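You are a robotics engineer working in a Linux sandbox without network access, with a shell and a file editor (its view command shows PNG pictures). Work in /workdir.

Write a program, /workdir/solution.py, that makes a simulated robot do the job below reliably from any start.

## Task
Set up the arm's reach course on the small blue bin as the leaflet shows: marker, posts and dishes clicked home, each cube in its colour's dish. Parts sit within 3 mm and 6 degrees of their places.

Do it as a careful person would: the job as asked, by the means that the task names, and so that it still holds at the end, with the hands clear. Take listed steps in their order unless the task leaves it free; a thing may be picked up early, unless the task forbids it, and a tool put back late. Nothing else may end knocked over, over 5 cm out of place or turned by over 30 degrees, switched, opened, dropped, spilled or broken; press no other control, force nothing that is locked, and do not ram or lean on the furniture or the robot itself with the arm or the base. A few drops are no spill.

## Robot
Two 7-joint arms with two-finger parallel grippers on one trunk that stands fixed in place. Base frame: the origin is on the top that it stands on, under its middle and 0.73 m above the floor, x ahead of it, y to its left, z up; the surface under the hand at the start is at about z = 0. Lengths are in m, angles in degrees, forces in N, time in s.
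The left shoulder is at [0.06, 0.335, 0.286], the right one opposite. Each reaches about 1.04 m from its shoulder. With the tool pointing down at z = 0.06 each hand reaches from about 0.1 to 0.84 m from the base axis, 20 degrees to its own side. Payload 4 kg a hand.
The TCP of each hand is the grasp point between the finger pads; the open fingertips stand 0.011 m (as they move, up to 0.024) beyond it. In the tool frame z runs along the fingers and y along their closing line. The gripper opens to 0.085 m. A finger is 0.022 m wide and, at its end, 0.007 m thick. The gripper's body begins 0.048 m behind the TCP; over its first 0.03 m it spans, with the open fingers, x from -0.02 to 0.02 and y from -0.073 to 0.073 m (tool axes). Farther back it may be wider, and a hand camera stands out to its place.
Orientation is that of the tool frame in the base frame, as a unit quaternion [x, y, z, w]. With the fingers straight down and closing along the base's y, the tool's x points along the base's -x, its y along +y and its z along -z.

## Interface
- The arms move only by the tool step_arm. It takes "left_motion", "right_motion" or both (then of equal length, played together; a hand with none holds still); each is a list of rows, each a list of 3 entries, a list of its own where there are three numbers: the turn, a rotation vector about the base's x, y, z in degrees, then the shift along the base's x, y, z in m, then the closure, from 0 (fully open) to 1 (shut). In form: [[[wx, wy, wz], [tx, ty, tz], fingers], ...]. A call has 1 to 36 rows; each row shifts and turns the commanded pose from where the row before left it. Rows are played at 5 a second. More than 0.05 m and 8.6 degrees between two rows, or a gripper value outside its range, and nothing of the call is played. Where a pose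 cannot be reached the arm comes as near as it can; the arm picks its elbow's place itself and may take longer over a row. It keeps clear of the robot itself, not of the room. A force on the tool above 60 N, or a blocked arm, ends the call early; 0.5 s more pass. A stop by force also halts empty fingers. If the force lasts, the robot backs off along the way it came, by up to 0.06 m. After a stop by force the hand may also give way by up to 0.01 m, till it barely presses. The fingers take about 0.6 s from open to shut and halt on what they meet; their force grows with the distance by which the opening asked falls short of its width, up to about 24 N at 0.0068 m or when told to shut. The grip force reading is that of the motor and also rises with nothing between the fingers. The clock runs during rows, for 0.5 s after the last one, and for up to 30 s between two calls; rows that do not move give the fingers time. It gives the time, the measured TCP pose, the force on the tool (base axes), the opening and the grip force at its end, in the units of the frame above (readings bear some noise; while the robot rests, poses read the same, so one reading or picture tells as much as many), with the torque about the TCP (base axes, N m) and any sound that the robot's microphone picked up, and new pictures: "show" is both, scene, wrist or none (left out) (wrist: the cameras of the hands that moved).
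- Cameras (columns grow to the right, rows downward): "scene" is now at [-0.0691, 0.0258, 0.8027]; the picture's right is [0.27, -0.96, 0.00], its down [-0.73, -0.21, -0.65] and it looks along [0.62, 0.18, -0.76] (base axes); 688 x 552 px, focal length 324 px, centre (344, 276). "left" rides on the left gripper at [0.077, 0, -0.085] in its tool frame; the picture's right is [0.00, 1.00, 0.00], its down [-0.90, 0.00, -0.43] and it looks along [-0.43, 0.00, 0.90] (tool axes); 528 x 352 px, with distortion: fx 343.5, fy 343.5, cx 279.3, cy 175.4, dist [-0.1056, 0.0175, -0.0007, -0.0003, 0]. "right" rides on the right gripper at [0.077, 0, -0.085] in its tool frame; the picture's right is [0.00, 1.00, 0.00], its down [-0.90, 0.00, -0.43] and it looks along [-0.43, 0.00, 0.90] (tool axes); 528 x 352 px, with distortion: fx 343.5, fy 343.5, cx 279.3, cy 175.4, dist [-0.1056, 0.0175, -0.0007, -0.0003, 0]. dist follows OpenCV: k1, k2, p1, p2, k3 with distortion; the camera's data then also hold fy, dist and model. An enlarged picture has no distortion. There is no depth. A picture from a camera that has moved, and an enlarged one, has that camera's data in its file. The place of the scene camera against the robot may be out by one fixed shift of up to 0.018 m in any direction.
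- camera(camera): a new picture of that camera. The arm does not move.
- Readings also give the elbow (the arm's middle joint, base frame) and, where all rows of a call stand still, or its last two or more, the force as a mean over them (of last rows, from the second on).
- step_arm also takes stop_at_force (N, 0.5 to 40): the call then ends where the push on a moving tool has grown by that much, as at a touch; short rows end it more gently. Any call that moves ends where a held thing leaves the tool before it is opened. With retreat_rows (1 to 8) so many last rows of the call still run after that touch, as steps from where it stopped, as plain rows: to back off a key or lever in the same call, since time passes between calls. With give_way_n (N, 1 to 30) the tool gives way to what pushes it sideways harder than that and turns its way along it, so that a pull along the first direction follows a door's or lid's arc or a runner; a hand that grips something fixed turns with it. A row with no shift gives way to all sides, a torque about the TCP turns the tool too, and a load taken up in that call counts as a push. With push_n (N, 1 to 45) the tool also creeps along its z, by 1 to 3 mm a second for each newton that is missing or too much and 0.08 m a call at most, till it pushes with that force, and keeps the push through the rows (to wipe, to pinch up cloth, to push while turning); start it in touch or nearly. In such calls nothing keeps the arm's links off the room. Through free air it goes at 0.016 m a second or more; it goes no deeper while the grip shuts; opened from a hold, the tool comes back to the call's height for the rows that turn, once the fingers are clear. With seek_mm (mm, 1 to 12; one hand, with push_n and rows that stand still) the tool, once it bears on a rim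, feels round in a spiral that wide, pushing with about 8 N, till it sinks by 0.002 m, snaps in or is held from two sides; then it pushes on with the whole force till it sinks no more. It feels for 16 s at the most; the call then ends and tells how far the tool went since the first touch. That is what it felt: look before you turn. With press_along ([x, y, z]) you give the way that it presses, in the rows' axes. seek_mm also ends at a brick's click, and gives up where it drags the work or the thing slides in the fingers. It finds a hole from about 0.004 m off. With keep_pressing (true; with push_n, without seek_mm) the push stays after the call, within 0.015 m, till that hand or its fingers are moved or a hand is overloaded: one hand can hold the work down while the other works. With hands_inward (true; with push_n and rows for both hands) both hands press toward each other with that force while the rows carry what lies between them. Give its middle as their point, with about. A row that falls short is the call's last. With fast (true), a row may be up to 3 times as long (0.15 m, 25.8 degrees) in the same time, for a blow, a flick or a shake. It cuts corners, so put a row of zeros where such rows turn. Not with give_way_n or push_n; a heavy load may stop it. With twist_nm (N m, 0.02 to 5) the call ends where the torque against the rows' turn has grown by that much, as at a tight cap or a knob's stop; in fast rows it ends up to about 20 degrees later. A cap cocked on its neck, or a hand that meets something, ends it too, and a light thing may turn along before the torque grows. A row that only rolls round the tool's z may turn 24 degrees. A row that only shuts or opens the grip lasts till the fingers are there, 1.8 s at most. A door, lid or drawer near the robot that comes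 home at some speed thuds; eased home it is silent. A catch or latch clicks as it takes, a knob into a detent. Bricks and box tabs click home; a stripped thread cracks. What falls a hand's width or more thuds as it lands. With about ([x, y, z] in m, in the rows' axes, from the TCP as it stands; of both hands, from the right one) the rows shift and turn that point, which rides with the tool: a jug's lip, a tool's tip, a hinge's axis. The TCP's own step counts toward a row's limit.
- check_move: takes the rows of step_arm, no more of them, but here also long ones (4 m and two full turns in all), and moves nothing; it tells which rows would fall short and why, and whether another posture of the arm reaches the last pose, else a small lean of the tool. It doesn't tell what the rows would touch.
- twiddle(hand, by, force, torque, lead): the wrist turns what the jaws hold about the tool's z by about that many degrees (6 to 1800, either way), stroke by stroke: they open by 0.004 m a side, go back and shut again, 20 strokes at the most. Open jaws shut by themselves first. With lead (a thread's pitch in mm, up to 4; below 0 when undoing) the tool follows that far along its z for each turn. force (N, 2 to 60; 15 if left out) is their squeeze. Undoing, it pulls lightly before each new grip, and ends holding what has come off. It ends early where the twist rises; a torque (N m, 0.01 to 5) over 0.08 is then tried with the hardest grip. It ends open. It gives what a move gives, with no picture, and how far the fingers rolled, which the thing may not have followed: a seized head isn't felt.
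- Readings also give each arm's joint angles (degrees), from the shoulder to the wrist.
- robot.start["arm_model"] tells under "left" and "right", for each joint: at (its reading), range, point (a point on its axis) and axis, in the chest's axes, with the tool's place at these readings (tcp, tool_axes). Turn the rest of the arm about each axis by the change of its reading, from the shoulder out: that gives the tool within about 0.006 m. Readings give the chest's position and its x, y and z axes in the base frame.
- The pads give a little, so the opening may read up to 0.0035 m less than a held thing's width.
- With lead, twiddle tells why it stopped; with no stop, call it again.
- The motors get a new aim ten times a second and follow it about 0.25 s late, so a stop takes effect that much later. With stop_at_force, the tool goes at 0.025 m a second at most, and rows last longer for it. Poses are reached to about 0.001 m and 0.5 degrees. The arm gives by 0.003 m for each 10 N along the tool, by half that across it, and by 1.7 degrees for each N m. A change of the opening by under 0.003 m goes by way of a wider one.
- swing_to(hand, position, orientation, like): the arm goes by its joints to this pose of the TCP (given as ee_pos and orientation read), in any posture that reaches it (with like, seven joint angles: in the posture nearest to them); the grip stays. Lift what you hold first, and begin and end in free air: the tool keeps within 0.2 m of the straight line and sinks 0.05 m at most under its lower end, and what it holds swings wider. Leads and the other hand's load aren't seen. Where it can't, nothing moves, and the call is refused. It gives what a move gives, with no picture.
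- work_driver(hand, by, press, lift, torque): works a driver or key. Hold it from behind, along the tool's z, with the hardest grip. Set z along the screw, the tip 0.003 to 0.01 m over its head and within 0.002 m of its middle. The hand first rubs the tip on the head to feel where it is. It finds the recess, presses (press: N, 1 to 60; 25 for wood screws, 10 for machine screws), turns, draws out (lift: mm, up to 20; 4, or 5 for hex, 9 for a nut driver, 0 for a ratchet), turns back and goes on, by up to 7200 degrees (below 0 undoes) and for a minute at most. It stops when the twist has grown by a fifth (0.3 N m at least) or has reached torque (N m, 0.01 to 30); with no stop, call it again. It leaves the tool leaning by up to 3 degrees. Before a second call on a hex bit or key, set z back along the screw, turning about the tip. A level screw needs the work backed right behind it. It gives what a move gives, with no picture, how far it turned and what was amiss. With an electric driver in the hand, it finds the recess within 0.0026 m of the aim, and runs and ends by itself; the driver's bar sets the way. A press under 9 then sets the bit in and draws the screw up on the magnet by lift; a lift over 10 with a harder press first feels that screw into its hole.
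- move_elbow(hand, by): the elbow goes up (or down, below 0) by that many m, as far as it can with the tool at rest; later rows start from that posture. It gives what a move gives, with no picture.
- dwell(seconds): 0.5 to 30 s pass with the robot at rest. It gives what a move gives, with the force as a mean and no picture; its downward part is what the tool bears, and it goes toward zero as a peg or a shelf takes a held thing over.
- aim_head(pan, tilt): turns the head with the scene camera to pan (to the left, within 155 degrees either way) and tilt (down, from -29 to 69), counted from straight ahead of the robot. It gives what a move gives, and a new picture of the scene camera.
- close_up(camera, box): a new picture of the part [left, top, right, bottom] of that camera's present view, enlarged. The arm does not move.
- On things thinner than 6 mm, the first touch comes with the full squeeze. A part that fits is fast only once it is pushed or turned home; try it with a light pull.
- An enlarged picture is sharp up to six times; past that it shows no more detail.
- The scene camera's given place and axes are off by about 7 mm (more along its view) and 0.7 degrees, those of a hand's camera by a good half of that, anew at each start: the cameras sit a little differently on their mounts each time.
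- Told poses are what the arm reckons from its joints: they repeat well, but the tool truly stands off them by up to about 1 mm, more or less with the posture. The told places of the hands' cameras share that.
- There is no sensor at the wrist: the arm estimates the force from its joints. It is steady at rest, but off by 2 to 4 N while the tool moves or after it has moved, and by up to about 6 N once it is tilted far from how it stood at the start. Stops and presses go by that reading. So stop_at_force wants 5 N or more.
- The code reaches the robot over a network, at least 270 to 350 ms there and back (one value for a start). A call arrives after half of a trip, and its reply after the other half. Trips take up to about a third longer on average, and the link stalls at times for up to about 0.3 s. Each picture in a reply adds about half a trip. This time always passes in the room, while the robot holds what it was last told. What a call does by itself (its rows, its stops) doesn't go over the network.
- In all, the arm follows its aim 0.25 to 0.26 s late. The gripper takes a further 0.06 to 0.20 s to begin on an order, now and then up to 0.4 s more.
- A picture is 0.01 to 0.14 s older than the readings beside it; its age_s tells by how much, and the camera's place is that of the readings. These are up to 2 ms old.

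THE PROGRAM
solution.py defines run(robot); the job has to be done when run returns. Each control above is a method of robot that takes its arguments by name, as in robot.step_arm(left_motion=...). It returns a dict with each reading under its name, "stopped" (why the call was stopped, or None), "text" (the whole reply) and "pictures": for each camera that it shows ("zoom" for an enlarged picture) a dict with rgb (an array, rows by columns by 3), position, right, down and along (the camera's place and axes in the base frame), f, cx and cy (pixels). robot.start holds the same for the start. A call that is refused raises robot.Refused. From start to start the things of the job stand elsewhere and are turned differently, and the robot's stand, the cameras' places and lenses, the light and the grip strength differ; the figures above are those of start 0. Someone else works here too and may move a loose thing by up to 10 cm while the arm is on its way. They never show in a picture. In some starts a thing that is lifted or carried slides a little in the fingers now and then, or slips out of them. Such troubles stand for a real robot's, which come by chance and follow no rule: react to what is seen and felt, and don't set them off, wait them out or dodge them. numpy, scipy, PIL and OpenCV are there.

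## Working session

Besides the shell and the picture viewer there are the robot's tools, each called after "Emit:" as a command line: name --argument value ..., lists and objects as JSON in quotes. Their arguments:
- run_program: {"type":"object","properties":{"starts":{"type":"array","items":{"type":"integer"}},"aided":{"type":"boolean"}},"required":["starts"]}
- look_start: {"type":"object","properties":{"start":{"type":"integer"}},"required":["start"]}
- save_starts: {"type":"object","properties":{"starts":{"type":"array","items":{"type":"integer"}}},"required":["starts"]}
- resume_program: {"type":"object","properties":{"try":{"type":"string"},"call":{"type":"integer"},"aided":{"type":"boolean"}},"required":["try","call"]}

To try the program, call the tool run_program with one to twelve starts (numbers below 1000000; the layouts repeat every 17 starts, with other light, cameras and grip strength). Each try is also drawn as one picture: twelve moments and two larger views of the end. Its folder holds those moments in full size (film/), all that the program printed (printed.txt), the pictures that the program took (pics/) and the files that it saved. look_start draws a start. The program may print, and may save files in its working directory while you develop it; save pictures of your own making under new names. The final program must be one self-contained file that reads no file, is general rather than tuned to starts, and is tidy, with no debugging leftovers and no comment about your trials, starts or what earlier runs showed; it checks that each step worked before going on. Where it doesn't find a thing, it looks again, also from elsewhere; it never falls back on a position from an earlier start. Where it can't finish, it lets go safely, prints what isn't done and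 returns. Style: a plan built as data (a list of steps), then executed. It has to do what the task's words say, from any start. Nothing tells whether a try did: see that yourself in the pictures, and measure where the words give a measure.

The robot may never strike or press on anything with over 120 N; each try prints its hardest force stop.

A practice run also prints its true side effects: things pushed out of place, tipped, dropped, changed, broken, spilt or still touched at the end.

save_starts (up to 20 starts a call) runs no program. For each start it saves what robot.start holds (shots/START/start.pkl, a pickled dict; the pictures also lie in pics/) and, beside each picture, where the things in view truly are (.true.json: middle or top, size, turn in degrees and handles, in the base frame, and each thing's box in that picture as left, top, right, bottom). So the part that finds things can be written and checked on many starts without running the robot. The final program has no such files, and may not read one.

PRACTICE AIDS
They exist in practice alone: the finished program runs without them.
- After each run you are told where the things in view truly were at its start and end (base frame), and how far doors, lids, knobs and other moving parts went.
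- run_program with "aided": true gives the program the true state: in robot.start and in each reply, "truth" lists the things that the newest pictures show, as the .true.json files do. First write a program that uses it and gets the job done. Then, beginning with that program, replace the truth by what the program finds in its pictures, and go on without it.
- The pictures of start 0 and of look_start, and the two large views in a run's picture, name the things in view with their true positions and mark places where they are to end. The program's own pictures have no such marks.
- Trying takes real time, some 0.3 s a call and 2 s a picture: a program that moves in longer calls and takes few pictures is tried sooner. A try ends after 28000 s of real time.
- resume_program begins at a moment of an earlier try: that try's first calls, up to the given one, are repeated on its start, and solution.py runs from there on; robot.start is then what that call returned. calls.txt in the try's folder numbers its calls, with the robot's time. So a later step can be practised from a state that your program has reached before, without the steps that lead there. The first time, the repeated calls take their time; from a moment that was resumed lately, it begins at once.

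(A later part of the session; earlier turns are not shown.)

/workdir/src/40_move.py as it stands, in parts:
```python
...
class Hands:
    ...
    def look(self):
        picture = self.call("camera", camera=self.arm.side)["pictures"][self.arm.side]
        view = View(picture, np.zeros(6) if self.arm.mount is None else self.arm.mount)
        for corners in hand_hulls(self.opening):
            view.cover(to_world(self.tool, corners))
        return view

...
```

```bash
cd /workdir && cat > tools/lg.sh <<'EOF'
#!/bin/bash
# lg.sh run 'start pattern' nlines
sed -n "/$2/,\$p" /workdir/runs/$1/log.txt | sed -E -e 's/stopped in row ([0-9]+) \((left|right) hand\): /r\1 /' -e 's/it sank and bears again, or is held from two sides; the comm/SANK/' -e 's/the force on the tool changed by as much as was asked; the c[a-z]*/STOP/' -e 's/step_arm //' -e 's/true-est\(part axes\)/t-e/' -e 's/np.float64//g' -e 's/, /,/g' -e "s/'stop_at_force': /s/" | awk '/  look[0-9]/{printf "[%s]",substr($2,5); next} {print}' | cut -c1-${4:-175} | head -${3:-60}
EOF
chmod +x tools/lg.sh; tools/lg.sh 010_start12 'yellow dish #' 75; grep -h -A0 "pressed" runs/010_start*/log.txt | grep -v dish | cut -c10-80 | awk '{printf "%s %s %s %s %s %s| ", $2,$3,$4,$7,$8,$9} NR%4==0{print ""}'
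```

```text
 269.5 == put in the yellow dish #129 cpu17
 269.5  move yellow dish left lean-10 cost0.4 spare16 
[044] 274.7    aim ok s0.97 at[0.623,0.434,0.012] err[0.1,0.4,0.0] tilt0.0/0 moved [-0.7,-0.7,0.0]
[045] 279.1    aim ok s0.97 at[0.623,0.434,0.012] err[-0.2,0.3,0.0] tilt0.0/0 moved [-0.3,-0.2,0.0]
 283.4    closed 0.0532 40.1 [0.0,-1.0,0.3]
[046] 283.4    noted [0.9] z0.0 trim0.05 t-e[0.2,0.4,0.0] tilt0.0/0
[047] 290.2    plate True 7 [-0.4,0.3,-0.0] 0.05 z0.1330
 290.2    grip [0.8,0.8,0.8] slid0.0 t-e[0.2,0.0,-0.6] tilt0.1/0
 290.2    base yellow post True [0.9] [0.2,1.0] at[0.59,0.165,0.146] err[0.5,0.5,0.0] tilt1.0/0
[048] 295.6    plate True 6 [-0.2,-0.4,0.1] -0.02 z0.1331
 295.6    grip [0.86,0.86,0.86] slid0.0 t-e[-0.1,0.0,0.1] tilt0.1/0
 295.6    base yellow post True [0.79] [0.3,1.2] at[0.59,0.164,0.146] err[0.3,0.2,0.1] tilt1.2/0
 301.0    #145 {s17} r14 the force on the tool changed by as much as was asked; the  heard snap [] F [-0.4,0.9,0.7] w 0.0532
 301.0    pressed yellow dish True vs goal [0.4,-0.3,-0.1]
[049] 304.6    plate True 7 [0.2,-0.4,-0.1] 0.05 z0.1330
 304.6    sits yellow dish True [0.97] [0.2,0.7] at[0.59,0.164,0.173] err[0.4,0.7,0.0] tilt0.7/0
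 304.6 == put in the green dish #148 cpu19
 304.6  move green dish left lean10 cost0.5 spare16 
[050] 310.2    aim ok s0.97 at[0.754,0.449,0.012] err[-0.0,0.3,0.0] tilt0.0/0 moved [0.6,-0.2,0.0]
[051] 314.6    aim ok s0.97 at[0.754,0.449,0.012] err[-0.3,0.3,0.0] tilt0.0/0 moved [-0.2,-0.0,0.0]
 320.0    closed 0.0524 39.8 [-1.6,0.5,0.2]
[052] 320.0    noted [0.91] z0.3 trim-0.02 t-e[0.3,0.2,-0.0] tilt0.0/0
[053] 325.1    plate True 6 [0.3,0.5,-0.0] -0.03 z0.1330
 325.1    grip [0.88,0.87,0.88] slid0.0 t-e[0.6,0.6,-0.4] tilt0.0/0
 325.1    base green post True [0.9] [0.3,0.7] at[0.622,0.261,0.153] err[0.5,0.6,0.0] tilt0.7/0
[054] 329.8    plate True 5 [-0.2,0.2,0.0] -0.00 z0.1330
 329.8    grip [0.79,0.8,0.8] slid0.0 t-e[-0.1,0.5,-0.8] tilt0.0/0
 329.8    base green post False [] [0.3,0.7] at[0.621,0.261,0.153] err[0.3,0.8,0.0] tilt0.7/0
 335.3    #163 {s17} r14 the force on the tool changed by as much as was asked; the  heard snap [] F [-0.7,0.1,-0.3] w 0.0524
 335.3    pressed green dish True vs goal [0.4,0.2,0.1]
[055] 338.9    plate True 8 [0.1,-0.6,-0.0] -0.01 z0.1330
 338.9    sits green dish True [0.96] [0.5,1.8] at[0.622,0.26,0.187] err[-0.3,0.2,0.0] tilt1.8/1
 338.9 == put in the orange dish #166 cpu20
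 338.9  move orange dish left lean0 cost0.4 spare16 
[056] 344.0    aim ok s0.98 at[0.547,0.522,0.012] err[0.3,0.1,0.0] tilt0.0/0 moved [0.1,0.0,0.0]
[057] 348.6    aim ok s0.98 at[0.547,0.522,0.012] err[0.3,0.0,0.0] tilt0.0/0 moved [0.0,-0.1,0.0]
 352.9    closed 0.0529 39.4 [-0.5,0.0,-0.1]
[058] 352.9    noted [0.87] z0.3 trim-0.03 t-e[0.0,-0.3,-0.0] tilt0.0/0
[059] 358.4    plate True 7 [0.5,0.1,-0.0] 0.06 z0.1330
 358.4    grip [0.71,0.72,0.7] slid0.0 t-e[-0.7,0.7,0.3] tilt0.2/0
 358.4    base orange post True [0.93] [0.3,0.4] at[0.526,0.229,0.16] err[0.7,0.9,-1.0] tilt0.4/0
[060] 363.2    plate True 6 [-0.5,0.1,0.0] -0.04 z0.1330
 363.2    grip [0.71,0.72,0.71] slid0.0 t-e[0.1,0.2,0.8] tilt0.3/0
 363.2    base orange post True [0.68] [2.7,5.5] at[0.526,0.231,0.16] err[0.9,3.3,-1.1] tilt5.5/0
 367.8    #181 {s17} r9 STOP heard None [] F [-1.2,1.1,-0.8] w 0.0524
 367.8    pressed orange dish False vs goal [2.8,4.2,10.0]
 385.3    #182 {'push_n': 24} None heard None ['[-0.001,-0.0006,-0.0001]'] F [0.7,0.1,6.7] w 0.0524
[061] 385.3    plate True 7 [0.0,-1.2,0.0] -0.05 z0.1331
 402.9    #184 {'push_n': 30} None heard None ['[-0.0004,-0.0004,-0.0001]'] F [-0.7,0.9,8.2] w 0.0524
[062] 402.9    plate True 6 [-0.7,-1.5,-0.0] -0.10 z0.1331
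 402.9 !! SETBACK the orange dish does not click in
 418.7    #190 {s5} r6 STOP heard None [] F [-1.2,0.1,1.2] w 0.0524
 422.3  move orange dish left lean0 cost0.4 spare16 
[063] 425.3    aim ok s0.96 at[0.399,-0.008,0.012] err[-0.3,0.1,-0.0] tilt0.0/0 moved [0.6,-0.1,0.0]
[064] 429.7    aim ok s0.97 at[0.399,-0.008,0.012] err[-0.3,0.1,-0.0] tilt0.0/0 moved [-0.1,0.0,0.0]
 433.9    closed 0.0521 39.4 [-0.6,0.7,0.8]
[065] 433.9    noted [0.97] z-0.1 trim0.34 t-e[0.4,-0.4,0.0] tilt0.0/0
[066] 439.4    plate True 7 [0.8,0.5,-0.0] -0.03 z0.1330
 439.4    grip [0.91,0.9,0.93] slid0.0 t-e[0.5,-0.3,-0.3] tilt0.0/0
 439.4    base orange post True [0.91] [0.5,0.7] at[0.525,0.227,0.16] err[1.0,0.9,0.0] tilt0.7/0
[067] 444.1    plate True 5 [-0.2,-0.1,0.0] 0.03 z0.1330
 444.1    grip [0.94,0.94,0.94] slid0.0 t-e[0.1,-0.4,0.3] tilt0.1/0
 444.1    base orange post True [0.79] [1.7,3.4] at[0.524,0.228,0.16] err[0.2,2.0,-0.0] tilt3.4/0
 448.6    #207 {s17} r9 STOP heard None [] F [-0.5,0.3,1.4] w 0.0521
 448.6    pressed orange dish False vs goal [-0.1,2.4,9.8]
 466.0    #208 {'push_n': 24} None heard None ['[-0.0004,-0.0004,-0.0001]'] F [1.0,1.5,6.8] w 0.0521
[068] 466.0    plate True 4 [-0.3,-1.3,0.0] -0.11 z0.1330
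 483.7    #210 {'push_n': 30} None heard None ['[-0.0008,-0.0003,0.0]'] F [0.1,1.0,8.4] w 0.0521
[069] 483.7    plate True 4 [-0.4,-1.2,0.0] -0.09 z0.1330
 483.7 !! SETBACK the orange dish does not click in
 499.0    #216 {s5} r5 STOP heard None [] F [-0.1,1.0,2.2] w 0.0521
 502.9  move orange dish left lean-0 cost0.4 spare16 
[070] 505.9    aim ok s0.96 at[0.397,-0.01,0.012] err[0.3,0.4,-0.0] tilt0.0/0 moved [0.1,-0.4,0.0]
[071] 510.2    aim ok s0.98 at[0.397,-0.009,0.012] err[0.2,0.8,-0.0] tilt0.0/0 moved [-0.0,0.4,0.0]
 514.3    closed 0.0524 40.0 [0.0,0.0,0.9]
start marker True [0.4, -0.8, 0.0]|      | yellow post False [0.3, -1.0, 3.1]|      | 
yellow post True [0.2, -0.6, -0.4]|      | green post True [0.0, 0.4, 0.0]|      | 
orange post True [0.3, 0.0, -0.3]|      | pink post False [0.3, -1.0, 1.4]|      | 
pink post True [0.6, -0.1, 0.0]|      |      |      | 
     |      |      |      | 
     |      |      | yellow cube False [0.5, -0.2, 0.4]| 
     | start marker True [-0.9, 0.5, -18.4]|      | start marker True [-0.9, 0.5, -18.5]| 
     | yellow post False [0.6, -0.6, 11.5]|      | yellow post True [-0.6, -1.2, -0.4]| 
     | yellow post True [-0.5, -0.6, -0.8]|      | green post False [0.9, -0.3, -0.9]| 
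     | green post True [-1.1, -4.2, -13.2]|      | orange post False [0.3, -0.6, 11.3]| 
     | orange post True [-0.7, 0.5, -1.4]|      | pink post False [0.4, -0.7, 11.3]| 
     | pink post True [-1.0, 0.3, -1.6]|      |      | 
     |      |      |      | 
     |      | yellow cube False [-0.3, -0.4, 0.9]|      | 
green cube False [-0.6, -0.2, -1.1]|      | orange cube False [0.2, 0.1, 0.3]|      | 
start marker True [-0.1, -0.1, -0.2]|      | yellow post False [-0.7, -1.1, 1.2]|      | 
green post False [-0.2, -0.4, -5.8]|      | green post True [-0.3, -2.2, -18.0]|      | 
orange post True [-0.4, -0.7, 0.7]|      | pink post True [-0.9, 0.3, 0.5]|      | 
     |      |      |      | 
     |      |      |      | 
     |      |      |      | 
     | start marker True [0.9, 0.2, -0.3]|      | yellow post True [0.2, -1.5, 0.1]| 
     | yellow post True [0.2, -1.3, 0.1]|      | green post True [0.9, 0.6, -0.2]| 
     | green post True [-0.4, 0.3, -0.1]|      | orange post True [0.5, -0.0, 0.5]| 
     | pink post False [0.6, -0.2, 2.0]|      | pink post True [1.3, -0.5, -0.2]| 
     |      |      |      | 
     |      |      |      | 
     |      |      |      | 
     | 
```

```bash
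cd /workdir && ls && wc -l src/*.py && cat src/10_head.py
```

```text
pics
runs
shots
solution.py
src
src_v1
start0
tools
view
  357 src/10_head.py
  423 src/20_see.py
  312 src/30_plan.py
  137 src/40_move.py
  503 src/50_job.py
  131 src/90_dev.py
 1863 total
"""Sets up the reach course on the small blue bin.

The job is a list of steps (build_plan) that Job carries out. Every part is found by fitting its shape
to the hand camera's pictures, and is checked after the grip, over its place and after the release.
Poses are 4 x 4 matrices in the base frame; a part's own frame has its origin in the middle of its
lower end and z along its axis. Lengths are in m.
"""
import itertools
from collections import namedtuple

import cv2
import numpy as np
from scipy.optimize import least_squares
from scipy.sparse.csgraph import dijkstra
from scipy.spatial import Delaunay
from scipy.spatial.distance import cdist
from scipy.spatial.transform import Rotation

# The leaflet's course: (column, row) of each hole, counted from the plate's middle by a reader who has
# the yellow stripe nearest. Columns grow to the right, rows away from the stripe.
MARKER_HOLE = (1, -2)
POST_HOLES = {"yellow": (-1, -1), "green": (1, 0), "orange": (-1, 1), "pink": (0, 2)}
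TOLERANCE, TURN_TOLERANCE = 0.003, 6

# The kit's measures.
PITCH = np.array([0.045, 0.046])
HOLES = np.array([[i * PITCH[0], j * PITCH[1], 0] for i in range(-1, 2) for j in range(-2, 3)])
PLATE_TOP, RIM_TOP, LID_FLOOR, HOLDER_TOP = 0.133, 0.128, 0.117, 0.018
BIN_HALF, PLATE_HALF, STRIPE_ROW = (0.111, 0.165), (0.066, 0.121), -0.111
PEG, PIN, DISH_FLOOR, DISH_TOP, CUBE = 0.012, 0.010, 0.0175, 0.024, 0.031
POST_BODY = {"yellow": 0.028, "green": 0.042, "orange": 0.056, "pink": 0.070}
LEAFLET_HALF, LEAFLET_DEPTH, LEAFLET_TOP, LEAFLET_LEAN = 0.21, 0.195, 0.268, np.radians(27)

# Colours: hue and its tolerance (degrees), and the saturations at which a pixel begins to count,
# counts in full, and is too strong to count.
Colour = namedtuple("Colour", "hue tolerance faint full strong")
PLASTIC = {"yellow": Colour(50, 15, 0.25, 0.50, 2), "green": Colour(135, 32, 0.18, 0.38, 2),
           "orange": Colour(23, 14, 0.42, 0.60, 2), "pink": Colour(325, 30, 0.15, 0.32, 2)}
PAPER = {"yellow": Colour(55, 20, 0.10, 0.24, 0.68), "green": Colour(130, 40, 0.06, 0.15, 0.52),
         "orange": Colour(25, 16, 0.12, 0.26, 0.68), "pink": Colour(330, 32, 0.08, 0.20, 2)}
WOOD, BLUE, WHITE = Colour(30, 16, 0.12, 0.24, 0.58), Colour(203, 20, 0.35, 0.55, 2), None

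# The hand, in the tool frame.
FULL_OPENING, FINGER_HALF = 0.0853, 0.011
CAMERA_PLACE = np.array([0.077, 0, -0.085])
CAMERA_AXES = np.array([[0, 1, 0], [-0.9025, 0, -0.4307], [-0.4307, 0, 0.9025]]).T
TOOL_DOWN = np.diag([-1.0, 1.0, -1.0])
UP = np.array([0.0, 0.0, 1.0])

# The way to and from a part, how far the fingers open to let it go, and the tool's greatest lean (degrees).
LIFT, BACK, LET_GO, STEEPEST = 0.025, 0.075, 0.011, 70

# Ways to grip: how much wider than the part the fingers open, how much higher than usual they take it, and
# by how many degrees they are turned and rolled against it. A skew grip only serves to fetch a part out of a corner.
Style = namedtuple("Style", "spare higher twist roll")
SQUARE_STYLES = [Style(0.016, 0, 0, 0), Style(0.009, 0.004, 0, 0)]
SKEW_STYLES = [Style(0.020, 0.003, twist, roll) for twist in (0, -10, 10, -20, 20) for roll in (0, -10, 10, -20, 20)][1:]

# Scores of a sighting: enough to follow a known part, to take it for found, and to stop looking for it.
FOLLOWED, FOUND, SURE = 0.30, 0.42, 0.60


class Setback(Exception):
    """An attempt that did not work out and may be tried again."""


# ---------------------------------------------------------------- geometry

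def unit(vector):
    vector = np.asarray(vector, float)
    return vector / np.maximum(np.linalg.norm(vector, axis=-1, keepdims=True), 1e-12)


def wrap(angle):
    return (angle + np.pi) % (2 * np.pi) - np.pi


def ramp(value, low, high):
    return np.clip((value - low) / (high - low), 0, 1)


def make_pose(rotation=np.eye(3), place=(0, 0, 0)):
    rotation, place = np.asarray(rotation, float), np.asarray(place, float)
    pose = np.zeros(np.broadcast_shapes(rotation.shape[:-2], place.shape[:-1]) + (4, 4))
    pose[..., :3, :3], pose[..., :3, 3], pose[..., 3, 3] = rotation, place, 1
    return pose


def turn(axis, angle):
    """Rotation matrices about 'x', 'y' or 'z' for angles (radians) of any shape."""
    angle = np.asarray(angle, float)
    vectors = angle.reshape(-1, 1) * np.eye(3)["xyz".index(axis)]
    return Rotation.from_rotvec(vectors).as_matrix().reshape(angle.shape + (3, 3))


def level_pose(x, y, z, yaw):
    return make_pose(turn("z", yaw), np.stack(np.broadcast_arrays(x, y, z), -1))


def yaw_of(pose):
    return np.arctan2(pose[..., 1, 0], pose[..., 0, 0])


def tilt_of(pose):
    return np.degrees(np.arccos(np.clip(pose[..., 2, 2], -1, 1)))


def shifted(pose, by):
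    return make_pose(pose[..., :3, :3], pose[..., :3, 3] + by)


def to_world(pose, points):
    """Points of a frame in the base frame; several poses give one set of points each."""
    place = pose[..., :3, 3] if pose.ndim == 2 else pose[..., None, :3, 3]
    return np.asarray(points) @ pose[..., :3, :3].swapaxes(-1, -2) + place


def to_local(pose, points):
    return (np.asarray(points) - pose[:3, 3]) @ pose[:3, :3]


def beyond(*excesses):
    """The signed distance from a shape, given how far points lie past its faces in square directions."""
    return np.sqrt(sum(np.maximum(excess, 0) ** 2 for excess in excesses)) + np.minimum(np.maximum.reduce(excesses), 0)


class Round:
    """Cylinders (bottom, top, radius) on one axis. The second is the body, with rings drawn on its top."""

    def __init__(self, *cylinders, rings=()):
        self.cylinders, self.rings = cylinders, rings
        self.low, self.high, self.radius = cylinders[min(1, len(cylinders) - 1)]
        self.middle = np.array([0, 0, (self.low + self.high) / 2])
        self.height = cylinders[-1][1]
        self.spins = np.radians(np.arange(0, 360, 15))

    def distance(self, points):
        radial = np.hypot(points[..., 0], points[..., 1])
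        return np.minimum.reduce([beyond(radial - radius, np.abs(points[..., 2] - (low + high) / 2) - (high - low) / 2)
                                  for low, high, radius in self.cylinders])

    def edges(self, eye):
        """Points on the edges as seen from eye, the edges' directions, and which belong to the body."""
        found = []
        circles = [(z, radius, index == 1) for index, (low, high, radius) in enumerate(self.cylinders)
                   for z in (low, high) if index == 1 or z in (0, self.height)]
        for z, radius, body in circles + [(self.high, radius, True) for radius in self.rings]:
            for angle in np.linspace(0, 2 * np.pi, int(10 + 1300 * radius), endpoint=False):
                cos, sin = np.cos(angle), np.sin(angle)
                found.append((radius * cos, radius * sin, z, -sin, cos, 0, body))
        for index, (low, high, radius) in enumerate(self.cylinders):
            if np.hypot(*eye[:2]) > radius:
                half = np.arccos(radius / np.hypot(*eye[:2]))
                for angle in np.arctan2(eye[1], eye[0]) + np.array([-half, half]):
                    found += [(radius * np.cos(angle), radius * np.sin(angle), z, 0, 0, 1, index == 1)
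                              for z in np.arange(low + 0.0015, high - 0.001, 0.0025)]
        found = np.array(found)
        return found[:, :3], found[:, 3:6], found[:, 6] > 0


class Block:
    """A box that stands on its origin."""

    def __init__(self, half_x, half_y, height):
        self.half = np.array([half_x, half_y, height / 2])
        self.low, self.high, self.radius, self.height = 0.0, height, half_x, height
        self.middle = np.array([0, 0, height / 2])
        self.spins = np.radians(np.arange(0, 360, 90))

    def distance(self, points):
        return beyond(*(np.abs(points[..., k] - self.middle[k]) - self.half[k] for k in range(3)))

    def edges(self, eye):
        points, directions = [], []
        for axis in range(3):
            for signs in itertools.product((-1, 1), repeat=2):
                for along in np.linspace(-0.75, 0.75, int(5 + 120 * self.half[axis])):
                    points.append(np.insert(np.array(signs, float), axis, along) * self.half + self.middle)
                    directions.append(np.eye(3)[axis])
        return np.array(points), np.array(directions), np.ones(len(points), bool)


class Balls:
    def __init__(self, centres, radii):
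        self.centres, self.radii = centres, radii

    def distance(self, points):
        return (cdist(points.reshape(-1, 3), self.centres) - self.radii).min(1).reshape(points.shape[:-1])


class Tub:
    """The bin: rounded, narrower below, with a rim round its lid and a latch at each end."""

    @staticmethod
    def distance(points):
        x, y, z = np.abs(points[..., 0]), np.abs(points[..., 1]), points[..., 2]
        outside = beyond(x - BIN_HALF[0] + 0.035, y - BIN_HALF[1] + 0.035) - 0.035
        return np.minimum.reduce([beyond(outside + 0.004 + 0.014 * ramp(z, 0.1, 0), z - LID_FLOOR),
                                  beyond(np.abs(outside + 0.01) - 0.01, np.abs(z - RIM_TOP + 0.012) - 0.012),
                                  beyond(x - 0.04, y - BIN_HALF[1] - 0.012, np.abs(z - 0.105) - 0.012)])


class Easel:
    """The leaflet on its stand: x along its lower edge, y from that edge to the back."""

    @staticmethod
    def distance(points):
        x, y, z = np.moveaxis(points, -1, 0)
        face = z * np.sin(LEAFLET_LEAN) - y * np.cos(LEAFLET_LEAN)
        return np.maximum.reduce([face, np.abs(x) - LEAFLET_HALF, y - LEAFLET_DEPTH, z - LEAFLET_TOP])

    @staticmethod
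    def on_sheet(spots):
        across, up = np.moveaxis(np.asarray(spots, float), -1, 0)
        return np.stack([across, up * np.sin(LEAFLET_LEAN), up * np.cos(LEAFLET_LEAN)], -1)


class Part:
    """A thing on the table. A part of the course also knows what carries it, and where."""

    def __init__(self, name, kind, shape, colour, base=None, seat=(0, 0, 0)):
        self.name, self.kind, self.shape, self.colour = name, kind, shape, colour
        self.base, self.seat = base, np.array(seat, float)
        self.width = CUBE if kind == "cube" else 2 * shape.radius
        self.pegged = kind in ("marker", "post")
        self.entry = {"dish": PIN, "cube": DISH_TOP - DISH_FLOOR}.get(kind, PEG)
        self.pose = None
        self.score = 0.0
        self.last_place = None
        self.ruled_out = []
        self.seated = False
        self.home = False

    @property
    def middle(self):
        return to_world(self.pose, self.shape.middle)

    def overlaps(self, other):
        return self.shape.distance(to_local(self.pose, other.middle)) < 0.5 * other.shape.radius

    def lose(self, last_pose, still_in_the_way=False):
        """Notes that the part has to be looked for. Its last pose may stay as something to keep clear of."""
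        self.last_place = to_world(last_pose, self.shape.middle)
        self.pose = last_pose if still_in_the_way else None
        self.score, self.seated, self.home = 0.0, False, False


def build_kit():
    """The course's parts by name, in the order of the leaflet's steps, the low ones first."""
    peg = (0, PEG, 0.005)
    marker = Round(peg, (PEG, 0.030, 0.016), rings=(0.0112, 0.0051))
    dish = Round((0, 0.014, 0.011), (0.014, DISH_TOP, 0.0265), rings=(0.0235,))
    cube = Block(0.015, 0.015, CUBE)
    posts, dishes, cubes = [], [], []
    for colour, hole in POST_HOLES.items():
        top = PEG + POST_BODY[colour]
        post = Round(peg, (PEG, top, 0.0075), (top, top + PIN, 0.004))
        posts.append(Part(f"{colour} post", "post", post, PLASTIC[colour], None, (*PITCH * hole, -PEG)))
        dishes.append(Part(f"{colour} dish", "dish", dish, PLASTIC[colour], posts[-1], (0, 0, top)))
        cubes.append(Part(f"{colour} cube", "cube", cube, PAPER[colour], dishes[-1], (0, 0, DISH_FLOOR)))
    first = Part("start marker", "marker", marker, WHITE, None, (*PITCH * MARKER_HOLE, -PEG))
    return {part.name: part for part in [first] + posts + dishes + cubes}


# Margin is the least gap that the hand keeps; the fingertips may come that near a floor without cost.
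Obstacle = namedtuple("Obstacle", "shape pose margin floor")
TABLE = Obstacle(Block(3, 3, 0.5), make_pose(place=(0, 0, -0.5)), 0.001, True)
LOW_AIR = Obstacle(Block(3, 3, 0.555), make_pose(place=(0, 0, -0.5)), 0, False)
UNSEEN = Obstacle(Block(3, 3, 0.5 + LEAFLET_TOP), make_pose(place=(0, 0, -0.5)), 0, False)
STAND = [Obstacle(Block(0.095, 0.035, 0.125), make_pose(place=(-0.03, 0, 0)), 0.005, False),
         Obstacle(Block(0.055, 0.055, 0.07), np.eye(4), 0.003, False),
         Obstacle(Block(0.03, 0.018, 0.68), make_pose(turn("y", -0.19), (0, 0, 0.1)), 0.010, False),
         Obstacle(Block(0.09, 0.09, 0.22), make_pose(place=(-0.10, 0, 0.70)), 0.015, False)]


class World:
    """What is known of the room."""

    def __init__(self, parts):
        self.parts = parts
        self.plate = None
        self.leaflet = None
        self.holder = Part("post holder", "holder", Block(0.024, 0.140, HOLDER_TOP), WOOD)
        self.arm_bases = []
        self.idle_arm = None
        self.stay_high = True
        self.table_spots = []

    def move_plate(self, pose):
        """Takes a new pose of the plate; what sits on it goes along."""
        for part in self.parts.values():
            if part.seated:
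                part.pose = pose @ np.linalg.inv(self.plate) @ part.pose
        self.plate = pose

    def goal(self, part):
        """The part's place as the leaflet has it."""
        return (self.plate if part.base is None else self.goal(part.base)) @ make_pose(place=part.seat)

    def landing(self, part):
        """The part's place on what carries it, as that stands now."""
        base = self.plate if part.base is None else part.base.pose
        return make_pose(self.plate[:3, :3], to_world(base, part.seat))

    def offset(self, part):
        """How far the part is from its place: the shift of its middle, and its turn in degrees."""
        error = np.linalg.inv(self.goal(part)) @ part.pose
        twist = abs(np.degrees(wrap(4 * yaw_of(error))) / 4) * (part.kind == "cube")
        return np.linalg.norm(to_world(error, part.shape.middle) - part.shape.middle), np.hypot(tilt_of(error), twist)

    def fixtures(self, without=None):
        """The obstacles that stay where they are: the robot's stand, the bin, the leaflet and the course so far."""
        found = STAND + self.arm_bases
        if self.leaflet is not None:
            found.append(Obstacle(Easel, self.leaflet, 0.008, False))
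        if self.plate is not None:
            foot = shifted(self.plate, -UP * self.plate[2, 3])
            found.append(Obstacle(Block(*PLATE_HALF, self.plate[2, 3]), foot, 0.001, True))
            found.append(Obstacle(Tub, foot, 0.001, False))
        for part in [self.holder] + [part for part in self.parts.values() if part.home]:
            if part.pose is not None and part is not without:
                carries = part is self.holder or (without is not None and part is without.base)
                found.append(Obstacle(part.shape, part.pose, 0.001 if carries else 0.002, carries))
        return found

    def things(self, without=None):
        """The fixtures and the loose parts."""
        return self.fixtures(without) + [Obstacle(part.shape, part.pose, 0.002, False) for part in self.parts.values()
                                         if part.pose is not None and not part.home and part is not without]

    def obstacles(self, without=None):
        """All that the working arm has to keep clear of."""
        return [UNSEEN if self.stay_high else TABLE, self.idle_arm] + self.things(without)

    def floor(self, points):
        """The height of what lies under the points."""
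        points = np.asarray(points, float)
        height = np.zeros(points.shape[:-1])
        tiers = [(self.holder.pose, self.holder.shape.half[:2], HOLDER_TOP),
                 (self.plate, BIN_HALF, LID_FLOOR), (self.plate, PLATE_HALF, PLATE_TOP)]
        for pose, half, top in tiers:
            if pose is not None:
                height = np.where((np.abs(to_local(pose, points)[..., :2]) < half).all(-1), top, height)
        return height


def gap(obstacles, points):
    return np.minimum.reduce([item.shape.distance(to_local(item.pose, points)) for item in obstacles])


def hidden(obstacles, points, eye, depth=0.001):
    """Whether an obstacle stands between each of the points and the eye."""
    steps = np.concatenate([np.arange(0.0005, 0.03, 0.004), np.arange(0.03, 0.35, 0.009)])
    steps = np.minimum(steps, np.linalg.norm(eye - points, axis=-1)[..., None])
    lines = points[..., None, :] + steps[..., None] * unit(eye - points)[..., None, :]
    return (gap(obstacles, lines) < -depth).any(-1)
```

```bash
cd /workdir && cat src/40_move.py src/90_dev.py
```

```text
# ---------------------------------------------------------------- moving

class Hands:
    """Works one arm at a time while the other is parked, and knows what the fingers hold."""

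    def __init__(self, robot, world):
        self.robot, self.world = robot, world
        self.state = robot.start
        self.arms = [Arm(robot.start, side) for side in ("left", "right")]
        world.arm_bases = [Obstacle(Round((0, 0.34, 0.05)), make_pose(place=(*arm.shoulder[:2], 0)), 0.008, False)
                           for arm in self.arms]
        self.closure = 0.0
        self.held = None
        self.grip = None

    def call(self, control, **arguments):
        reply = getattr(self.robot, control)(**arguments)
        self.state = {**self.state, "heard": None, "stopped": None, **reply}
        part, heard = self.held, str(self.state["heard"])
        if part is not None and ("snap" in heard or "pop" in heard):
            part.seated = heard.rfind("snap") > heard.rfind("pop")
        if part is not None and self.opening < part.width - 0.0085:
            self.held = None
            part.lose(self.tool @ self.grip)
            raise Setback(f"the {part.name} slipped out of the fingers")
        return reply

    def joints(self, arm=None):
        return np.radians(self.state[f"{(arm or self.arm).side}_joint angles"])

    @property
    def tool(self):
        rotation = Rotation.from_quat(self.state[f"{self.arm.side}_orientation"])
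        return make_pose(rotation.as_matrix(), self.state[f"{self.arm.side}_ee_pos"])

    @property
    def opening(self):
        return min(self.state[f"{self.arm.side}_grip_width"], FULL_OPENING)

    def balls(self):
        """The balls of the hand and of what it holds."""
        load = [] if self.held is None else [load_balls(self.held, self.grip)]
        return np.concatenate([finger_balls(self.opening), body_balls(self.opening), *load])

    def mind(self, arm, parked=False):
        """Makes the arm other than this one an obstacle: as it stands, or as it would when parked."""
        other, = (each for each in self.arms if each is not arm)
        joints = other.inverse(other.parking[None])[0] if parked else self.joints(other)[None]
        centres, radii = other.balls(joints, body_balls(FULL_OPENING)[::2])
        self.world.idle_arm = Obstacle(Balls(centres[0], radii), np.eye(4), 0.02, False)

    def select(self, arm):
        self.mind(arm)
        self.arm = arm
        self.closure = 1 - self.opening / FULL_OPENING

    def park(self):
        if np.linalg.norm(self.tool[:3, 3] - self.arm.parking[:3, 3]) > 0.02:
            self.travel(self.arm.parking)

    def step(self, rows, **options):
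        return self.call("step_arm", **{f"{self.arm.side}_motion": rows}, **options)

    def still(self, count=1):
        return [[[0, 0, 0], [0, 0, 0], self.closure]] * count

    def set_opening(self, opening):
        self.closure = float(np.clip(1 - opening / FULL_OPENING, 0, 1))
        self.step(self.still())

    def glide(self, *targets, touch=None, pace=0.015):
        """Goes in straight lines through the targets. With touch (N) it tells whether that force stopped it."""
        rows, start = [], self.tool
        for target in targets:
            spin = Rotation.from_matrix(target[:3, :3] @ start[:3, :3].T).as_rotvec(degrees=True)
            shift = target[:3, 3] - start[:3, 3]
            count = int(max(np.linalg.norm(shift) / pace, np.linalg.norm(spin) / 4)) + 1
            rows += [[(spin / count).tolist(), (shift / count).tolist(), self.closure]] * count
            start = target
        self.step(rows[:36], **({"stop_at_force": touch} if touch else {}))
        return bool(self.state["stopped"])

    def reach(self, *targets, touch=None):
        """Like glide, where nothing should be in the way."""
        self.glide(*targets, touch=touch)
        if np.linalg.norm(self.tool[:3, 3] - targets[-1][:3, 3]) > 0.005:
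            raise Setback("the hand was stopped on its way")

    def push(self, target, force):
        """Goes slowly for a target beyond a touch till the force is reached, and leaves no load behind."""
        if not self.glide(target, touch=force, pace=0.002):
            self.step([[[0, 0, 0], (self.tool - target)[:3, 3].tolist(), self.closure]])

    def withdraw(self):
        """Goes up and back to the hover pose."""
        self.glide(*approach(self.tool)[[2, -1]])

    def travel(self, target):
        """Swings to a pose in free air, around what is in the way."""
        goal, barred = self.arm.inverse(target[None])[0][0], []
        while len(barred) < 6:
            route = find_route(self.arm, self.world.obstacles(without=self.held) + [LOW_AIR], self.balls(),
                               self.joints(), goal, barred)
            if route is None:
                break
            try:
                for leg in zip(route, route[1:]):
                    for joints in np.linspace(*leg, int(np.abs(leg[1] - leg[0]).max() / 1.8) + 2)[1:]:
                        self.swing(target if np.allclose(joints, goal) else self.arm.forward(joints[None])[0][0], joints)
                return
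            except self.robot.Refused:
                barred.append(leg)
        raise Setback("the arm found no way")

    def swing(self, pose, joints):
        self.call("swing_to", hand=self.arm.side, position=pose[:3, 3].tolist(),
                  orientation=Rotation.from_matrix(pose[:3, :3]).as_quat().tolist(), like=np.degrees(joints).tolist())
        if np.linalg.norm(self.tool[:3, 3] - pose[:3, 3]) > 0.02:
            raise Setback("the arm was stopped on its way")

    def look(self):
        picture = self.call("camera", camera=self.arm.side)["pictures"][self.arm.side]
        view = View(picture, np.zeros(6) if self.arm.mount is None else self.arm.mount)
        for corners in hand_hulls(self.opening):
            view.cover(to_world(self.tool, corners))
        return view

    def look_at(self, target, distance, points, weights=None, earlier=()):
        """Goes to a good view of the points around target and takes it; None where there is none."""
        weights = np.ones(len(points)) if weights is None else weights
        pose = best_view(self.arm, self.world, self.balls(), self.joints(), target, distance, points, weights, earlier)
        if pose is None:
            return None
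        self.travel(pose)
        return self.look()


# ================================================================ DEV HOOKS
import pickle as _pk, time as _time, copy as _copy, traceback as _tb
_LOG = open("log.txt", "w", buffering=1)
_J = {}
def _log(*a):
    print("%6.1f" % _J["job"].hands.state["t"] if "job" in _J else "", *a, file=_LOG)
def _mm(v): return np.round(np.asarray(v) * 1000, 1).tolist()
def _truth(part, pose):
    if pose is None: return "nopose"
    T = _J["job"].hands.state.get("truth") or []
    c = [t for t in T if t["name"].endswith(part.kind)]
    m = to_world(pose, [0, 0, part.shape.height / 2])
    if not c: return "at%s tilt%.1f" % (np.round(m, 3).tolist(), tilt_of(pose))
    t = min(c, key=lambda t: np.linalg.norm(m - t["centre"]))
    y = " dyaw%.0f" % ((np.degrees(yaw_of(pose)) - t["yaw"] + 45) % 90 - 45) if part.kind == "cube" else ""
    return "at%s err%s tilt%.1f/%s%s" % (np.round(m, 3).tolist(), _mm(m - t["centre"]), tilt_of(pose), t["tilt"], y)
def _wrap(cls, name):
    def deco(f):
        old = getattr(cls, name)
        setattr(cls, name, lambda self, *a, **k: f(old, self, *a, **k))
    return deco
@_wrap(Job, "__init__")
def _(old, self, robot):
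    old(self, robot); _J["job"] = self; _J["n"] = 0; _J["calls"] = 0
@_wrap(Hands, "call")
def _(old, self, control, **k):
    _J["calls"] += 1
    try:
        r = old(self, control, **k)
    except self.robot.Refused as e:
        _log("   REFUSED", control, str(e)[:200]); raise
    if "pictures" in r and r["pictures"]: _J["pic"] = r["pictures"]
    s = self.arm.side
    if r.get("stopped") or r.get("heard") or "push_n" in k:
        went = [l.split(":")[1].strip() for l in r["text"].split("\n") if "went since" in l]
        _log("   #%d" % _J["calls"], control, {a: b for a, b in k.items() if a in ("push_n", "stop_at_force")}, str(r.get("stopped"))[:90], "heard", r.get("heard"), went, "F", r.get(s + "_force"), "w", r.get(s + "_grip_width"))
    elif "short" in r.get("text", ""):
        _log("   #%d" % _J["calls"], control, [l for l in r["text"].split("\n") if "short" in l])
    return r
@_wrap(Hands, "swing")
def _(old, self, pose, joints):
    old(self, pose, joints)
    d = np.degrees(np.abs(self.joints() - joints).max())
    if d > 12: _log("   swing posture differs", np.degrees(joints).round(), np.degrees(self.joints()).round())
@_wrap(Hands, "look")
def _(old, self):
    v = old(self); _J["n"] += 1
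    p = dict(_J["pic"][self.arm.side]); p["png"] = cv2.imencode(".png", p.pop("rgb"))[1]
    w = self.world
    _pk.dump(dict(pic=p, truth=self.state.get("truth"), mount=self.arm.mount, tool=self.tool, opening=self.opening, held=self.held and self.held.name, grip=self.grip,
                  plate=w.plate, leaflet=w.leaflet, seated=[q.name for q in w.parts.values() if q.seated], parts={q.name: (q.pose, q.score, q.home) for q in (w.holder, *w.parts.values())}, call=_J["calls"], side=self.arm.side), open("look%03d.pkl" % _J["n"], "wb"))
    _log("  look%03d #%d" % (_J["n"], _J["calls"]))
    return v
@_wrap(Hands, "set_opening")
def _(old, self, o):
    old(self, o)
    if o == 0: _log("   closed", self.opening, self.state[self.arm.side + "_grasp_force"], self.state[self.arm.side + "_force"])
@_wrap(Job, "calibrate")
def _(old, self):
    old(self); m = self.hands.arm.mount
    _log("calibrated", self.hands.arm.side, _mm(m[:3]), np.degrees(m[3:]).round(2), "plate", self.world.plate[:3, 3].round(4), np.degrees(yaw_of(self.world.plate)).round(2))
@_wrap(Job, "find_leaflet")
def _(old, self):
    old(self); L = self.world.leaflet
    _log("leaflet", None if L is None else (L[:2, 3].round(3), np.degrees(yaw_of(L)).round()))
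@_wrap(Job, "find_parts")
def _(old, self):
    old(self)
    _log("parts", [(p.name, round(float(p.score), 2), None if p.pose is None else p.middle.round(2).tolist() + [round(float(tilt_of(p.pose)))]) for p in (self.world.holder, *self.world.parts.values())])
@_wrap(Job, "choose_move")
def _(old, self, part):
    m = old(self, part)
    _log(" move", part.name, m.arm.side, "lean%.0f cost%.1f spare%d" % (np.degrees(np.arctan2(m.grip[0, 2], -m.grip[2, 2])), m.cost, m.spare * 1000), "" if m.place is None else "SIDE %s" % m.place[:3, 3].round(2))
    return m
@_wrap(Job, "aim")
def _(old, self, part, move, limit):
    before = part.middle; m = old(self, part, move, limit)
    _log("   aim", "ok" if m else "REPLAN", "s%.2f" % part.score, _truth(part, part.pose), "moved", None if part.pose is None else _mm(part.middle - before))
    return m
def _inhand(self, part):
    h = self.hands; T = [t for t in (h.state.get("truth") or []) if t["name"].endswith(part.kind)]
    if not T: return ""
    pose = h.tool @ h.grip; m = to_world(pose, [0, 0, part.shape.height / 2]); t = min(T, key=lambda t: np.linalg.norm(m - t["centre"]))
    return "true-est(part axes)%s tilt%.1f/%s" % (_mm((t["centre"] - m) @ pose[:3, :3]), tilt_of(pose), t["tilt"])
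@_wrap(Job, "note_grip")
def _(old, self, part):
    m = self.hands.arm.mount[0]; _J["fits"] = []; old(self, part)
    _log("   noted", _J["fits"], "z%.1f" % (1000 * self.grip_look), "trim%.2f" % (1000 * (self.hands.arm.mount[0] - m)), _inhand(self, part))
@_wrap(Job, "check_grip")
def _(old, self, part, view):
    g = self.hands.grip; _J["fits"] = []; old(self, part, view)
    _log("   grip", _J["fits"], "slid%.1f" % (1000 * to_local(g, self.hands.grip[:3, 3])[2]), _inhand(self, part))
@_wrap(Fitter, "fit")
def _(old, self, *a, **k):
    s = old(self, *a, **k); _J.setdefault("fits", []).append(round(float(s.score), 2)); return s
@_wrap(Job, "check_plate")
def _(old, self, view):
    b = self.world.plate; ok = old(self, view); p = self.world.plate
    _log("   plate", ok, len(match_holes(view, p)[0]), _mm(p[:3, 3] - b[:3, 3]), "%.2f" % np.degrees(yaw_of(p) - yaw_of(b)), "z%.4f" % p[2, 3])
    return ok
@_wrap(Job, "press")
def _(old, self, part, place):
    old(self, part, place)
    _log("   pressed", part.name, part.seated, "vs goal", _mm((self.hands.tool @ self.hands.grip)[:3, 3] - self.world.goal(part)[:3, 3]))
@_wrap(Job, "measure")
def _(old, self, part, view, *c):
    _J["fits"] = []; ok = old(self, part, view, *c)
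    _log("   base" if c else "   sits", part.name, ok, _J["fits"], np.round(np.array(self.world.offset(part)) * [1000, 1], 1).tolist() if part.pose is not None else None, _truth(part, part.pose))
    return ok
@_wrap(Part, "lose")
def _(old, self, *a, **k):
    _log("   LOST", self.name, "score%.2f" % self.score); old(self, *a, **k)
_execute = execute
def execute(job, step):
    if step.arguments and step.arguments[0].home: return True
    if _J.get("stop"): return True
    _log("==", step.title, "#%d" % _J["calls"], "cpu%.0f" % _time.process_time())
    def action(job, *a):
        try: return step.action(job, *a)
        except (Setback, job.hands.robot.Refused) as e:
            _log("!! SETBACK", e); _J["setbacks"] = _J.get("setbacks", 0) + 1
            if _J["setbacks"] >= MAX_SETBACKS: _J["stop"] = True
            raise
    try:
        ok = _execute(job, step._replace(action=action))
    except Exception:
        _log(_tb.format_exc()); raise
    if step.title == STOP_AFTER: _J["stop"] = True
    return ok
```

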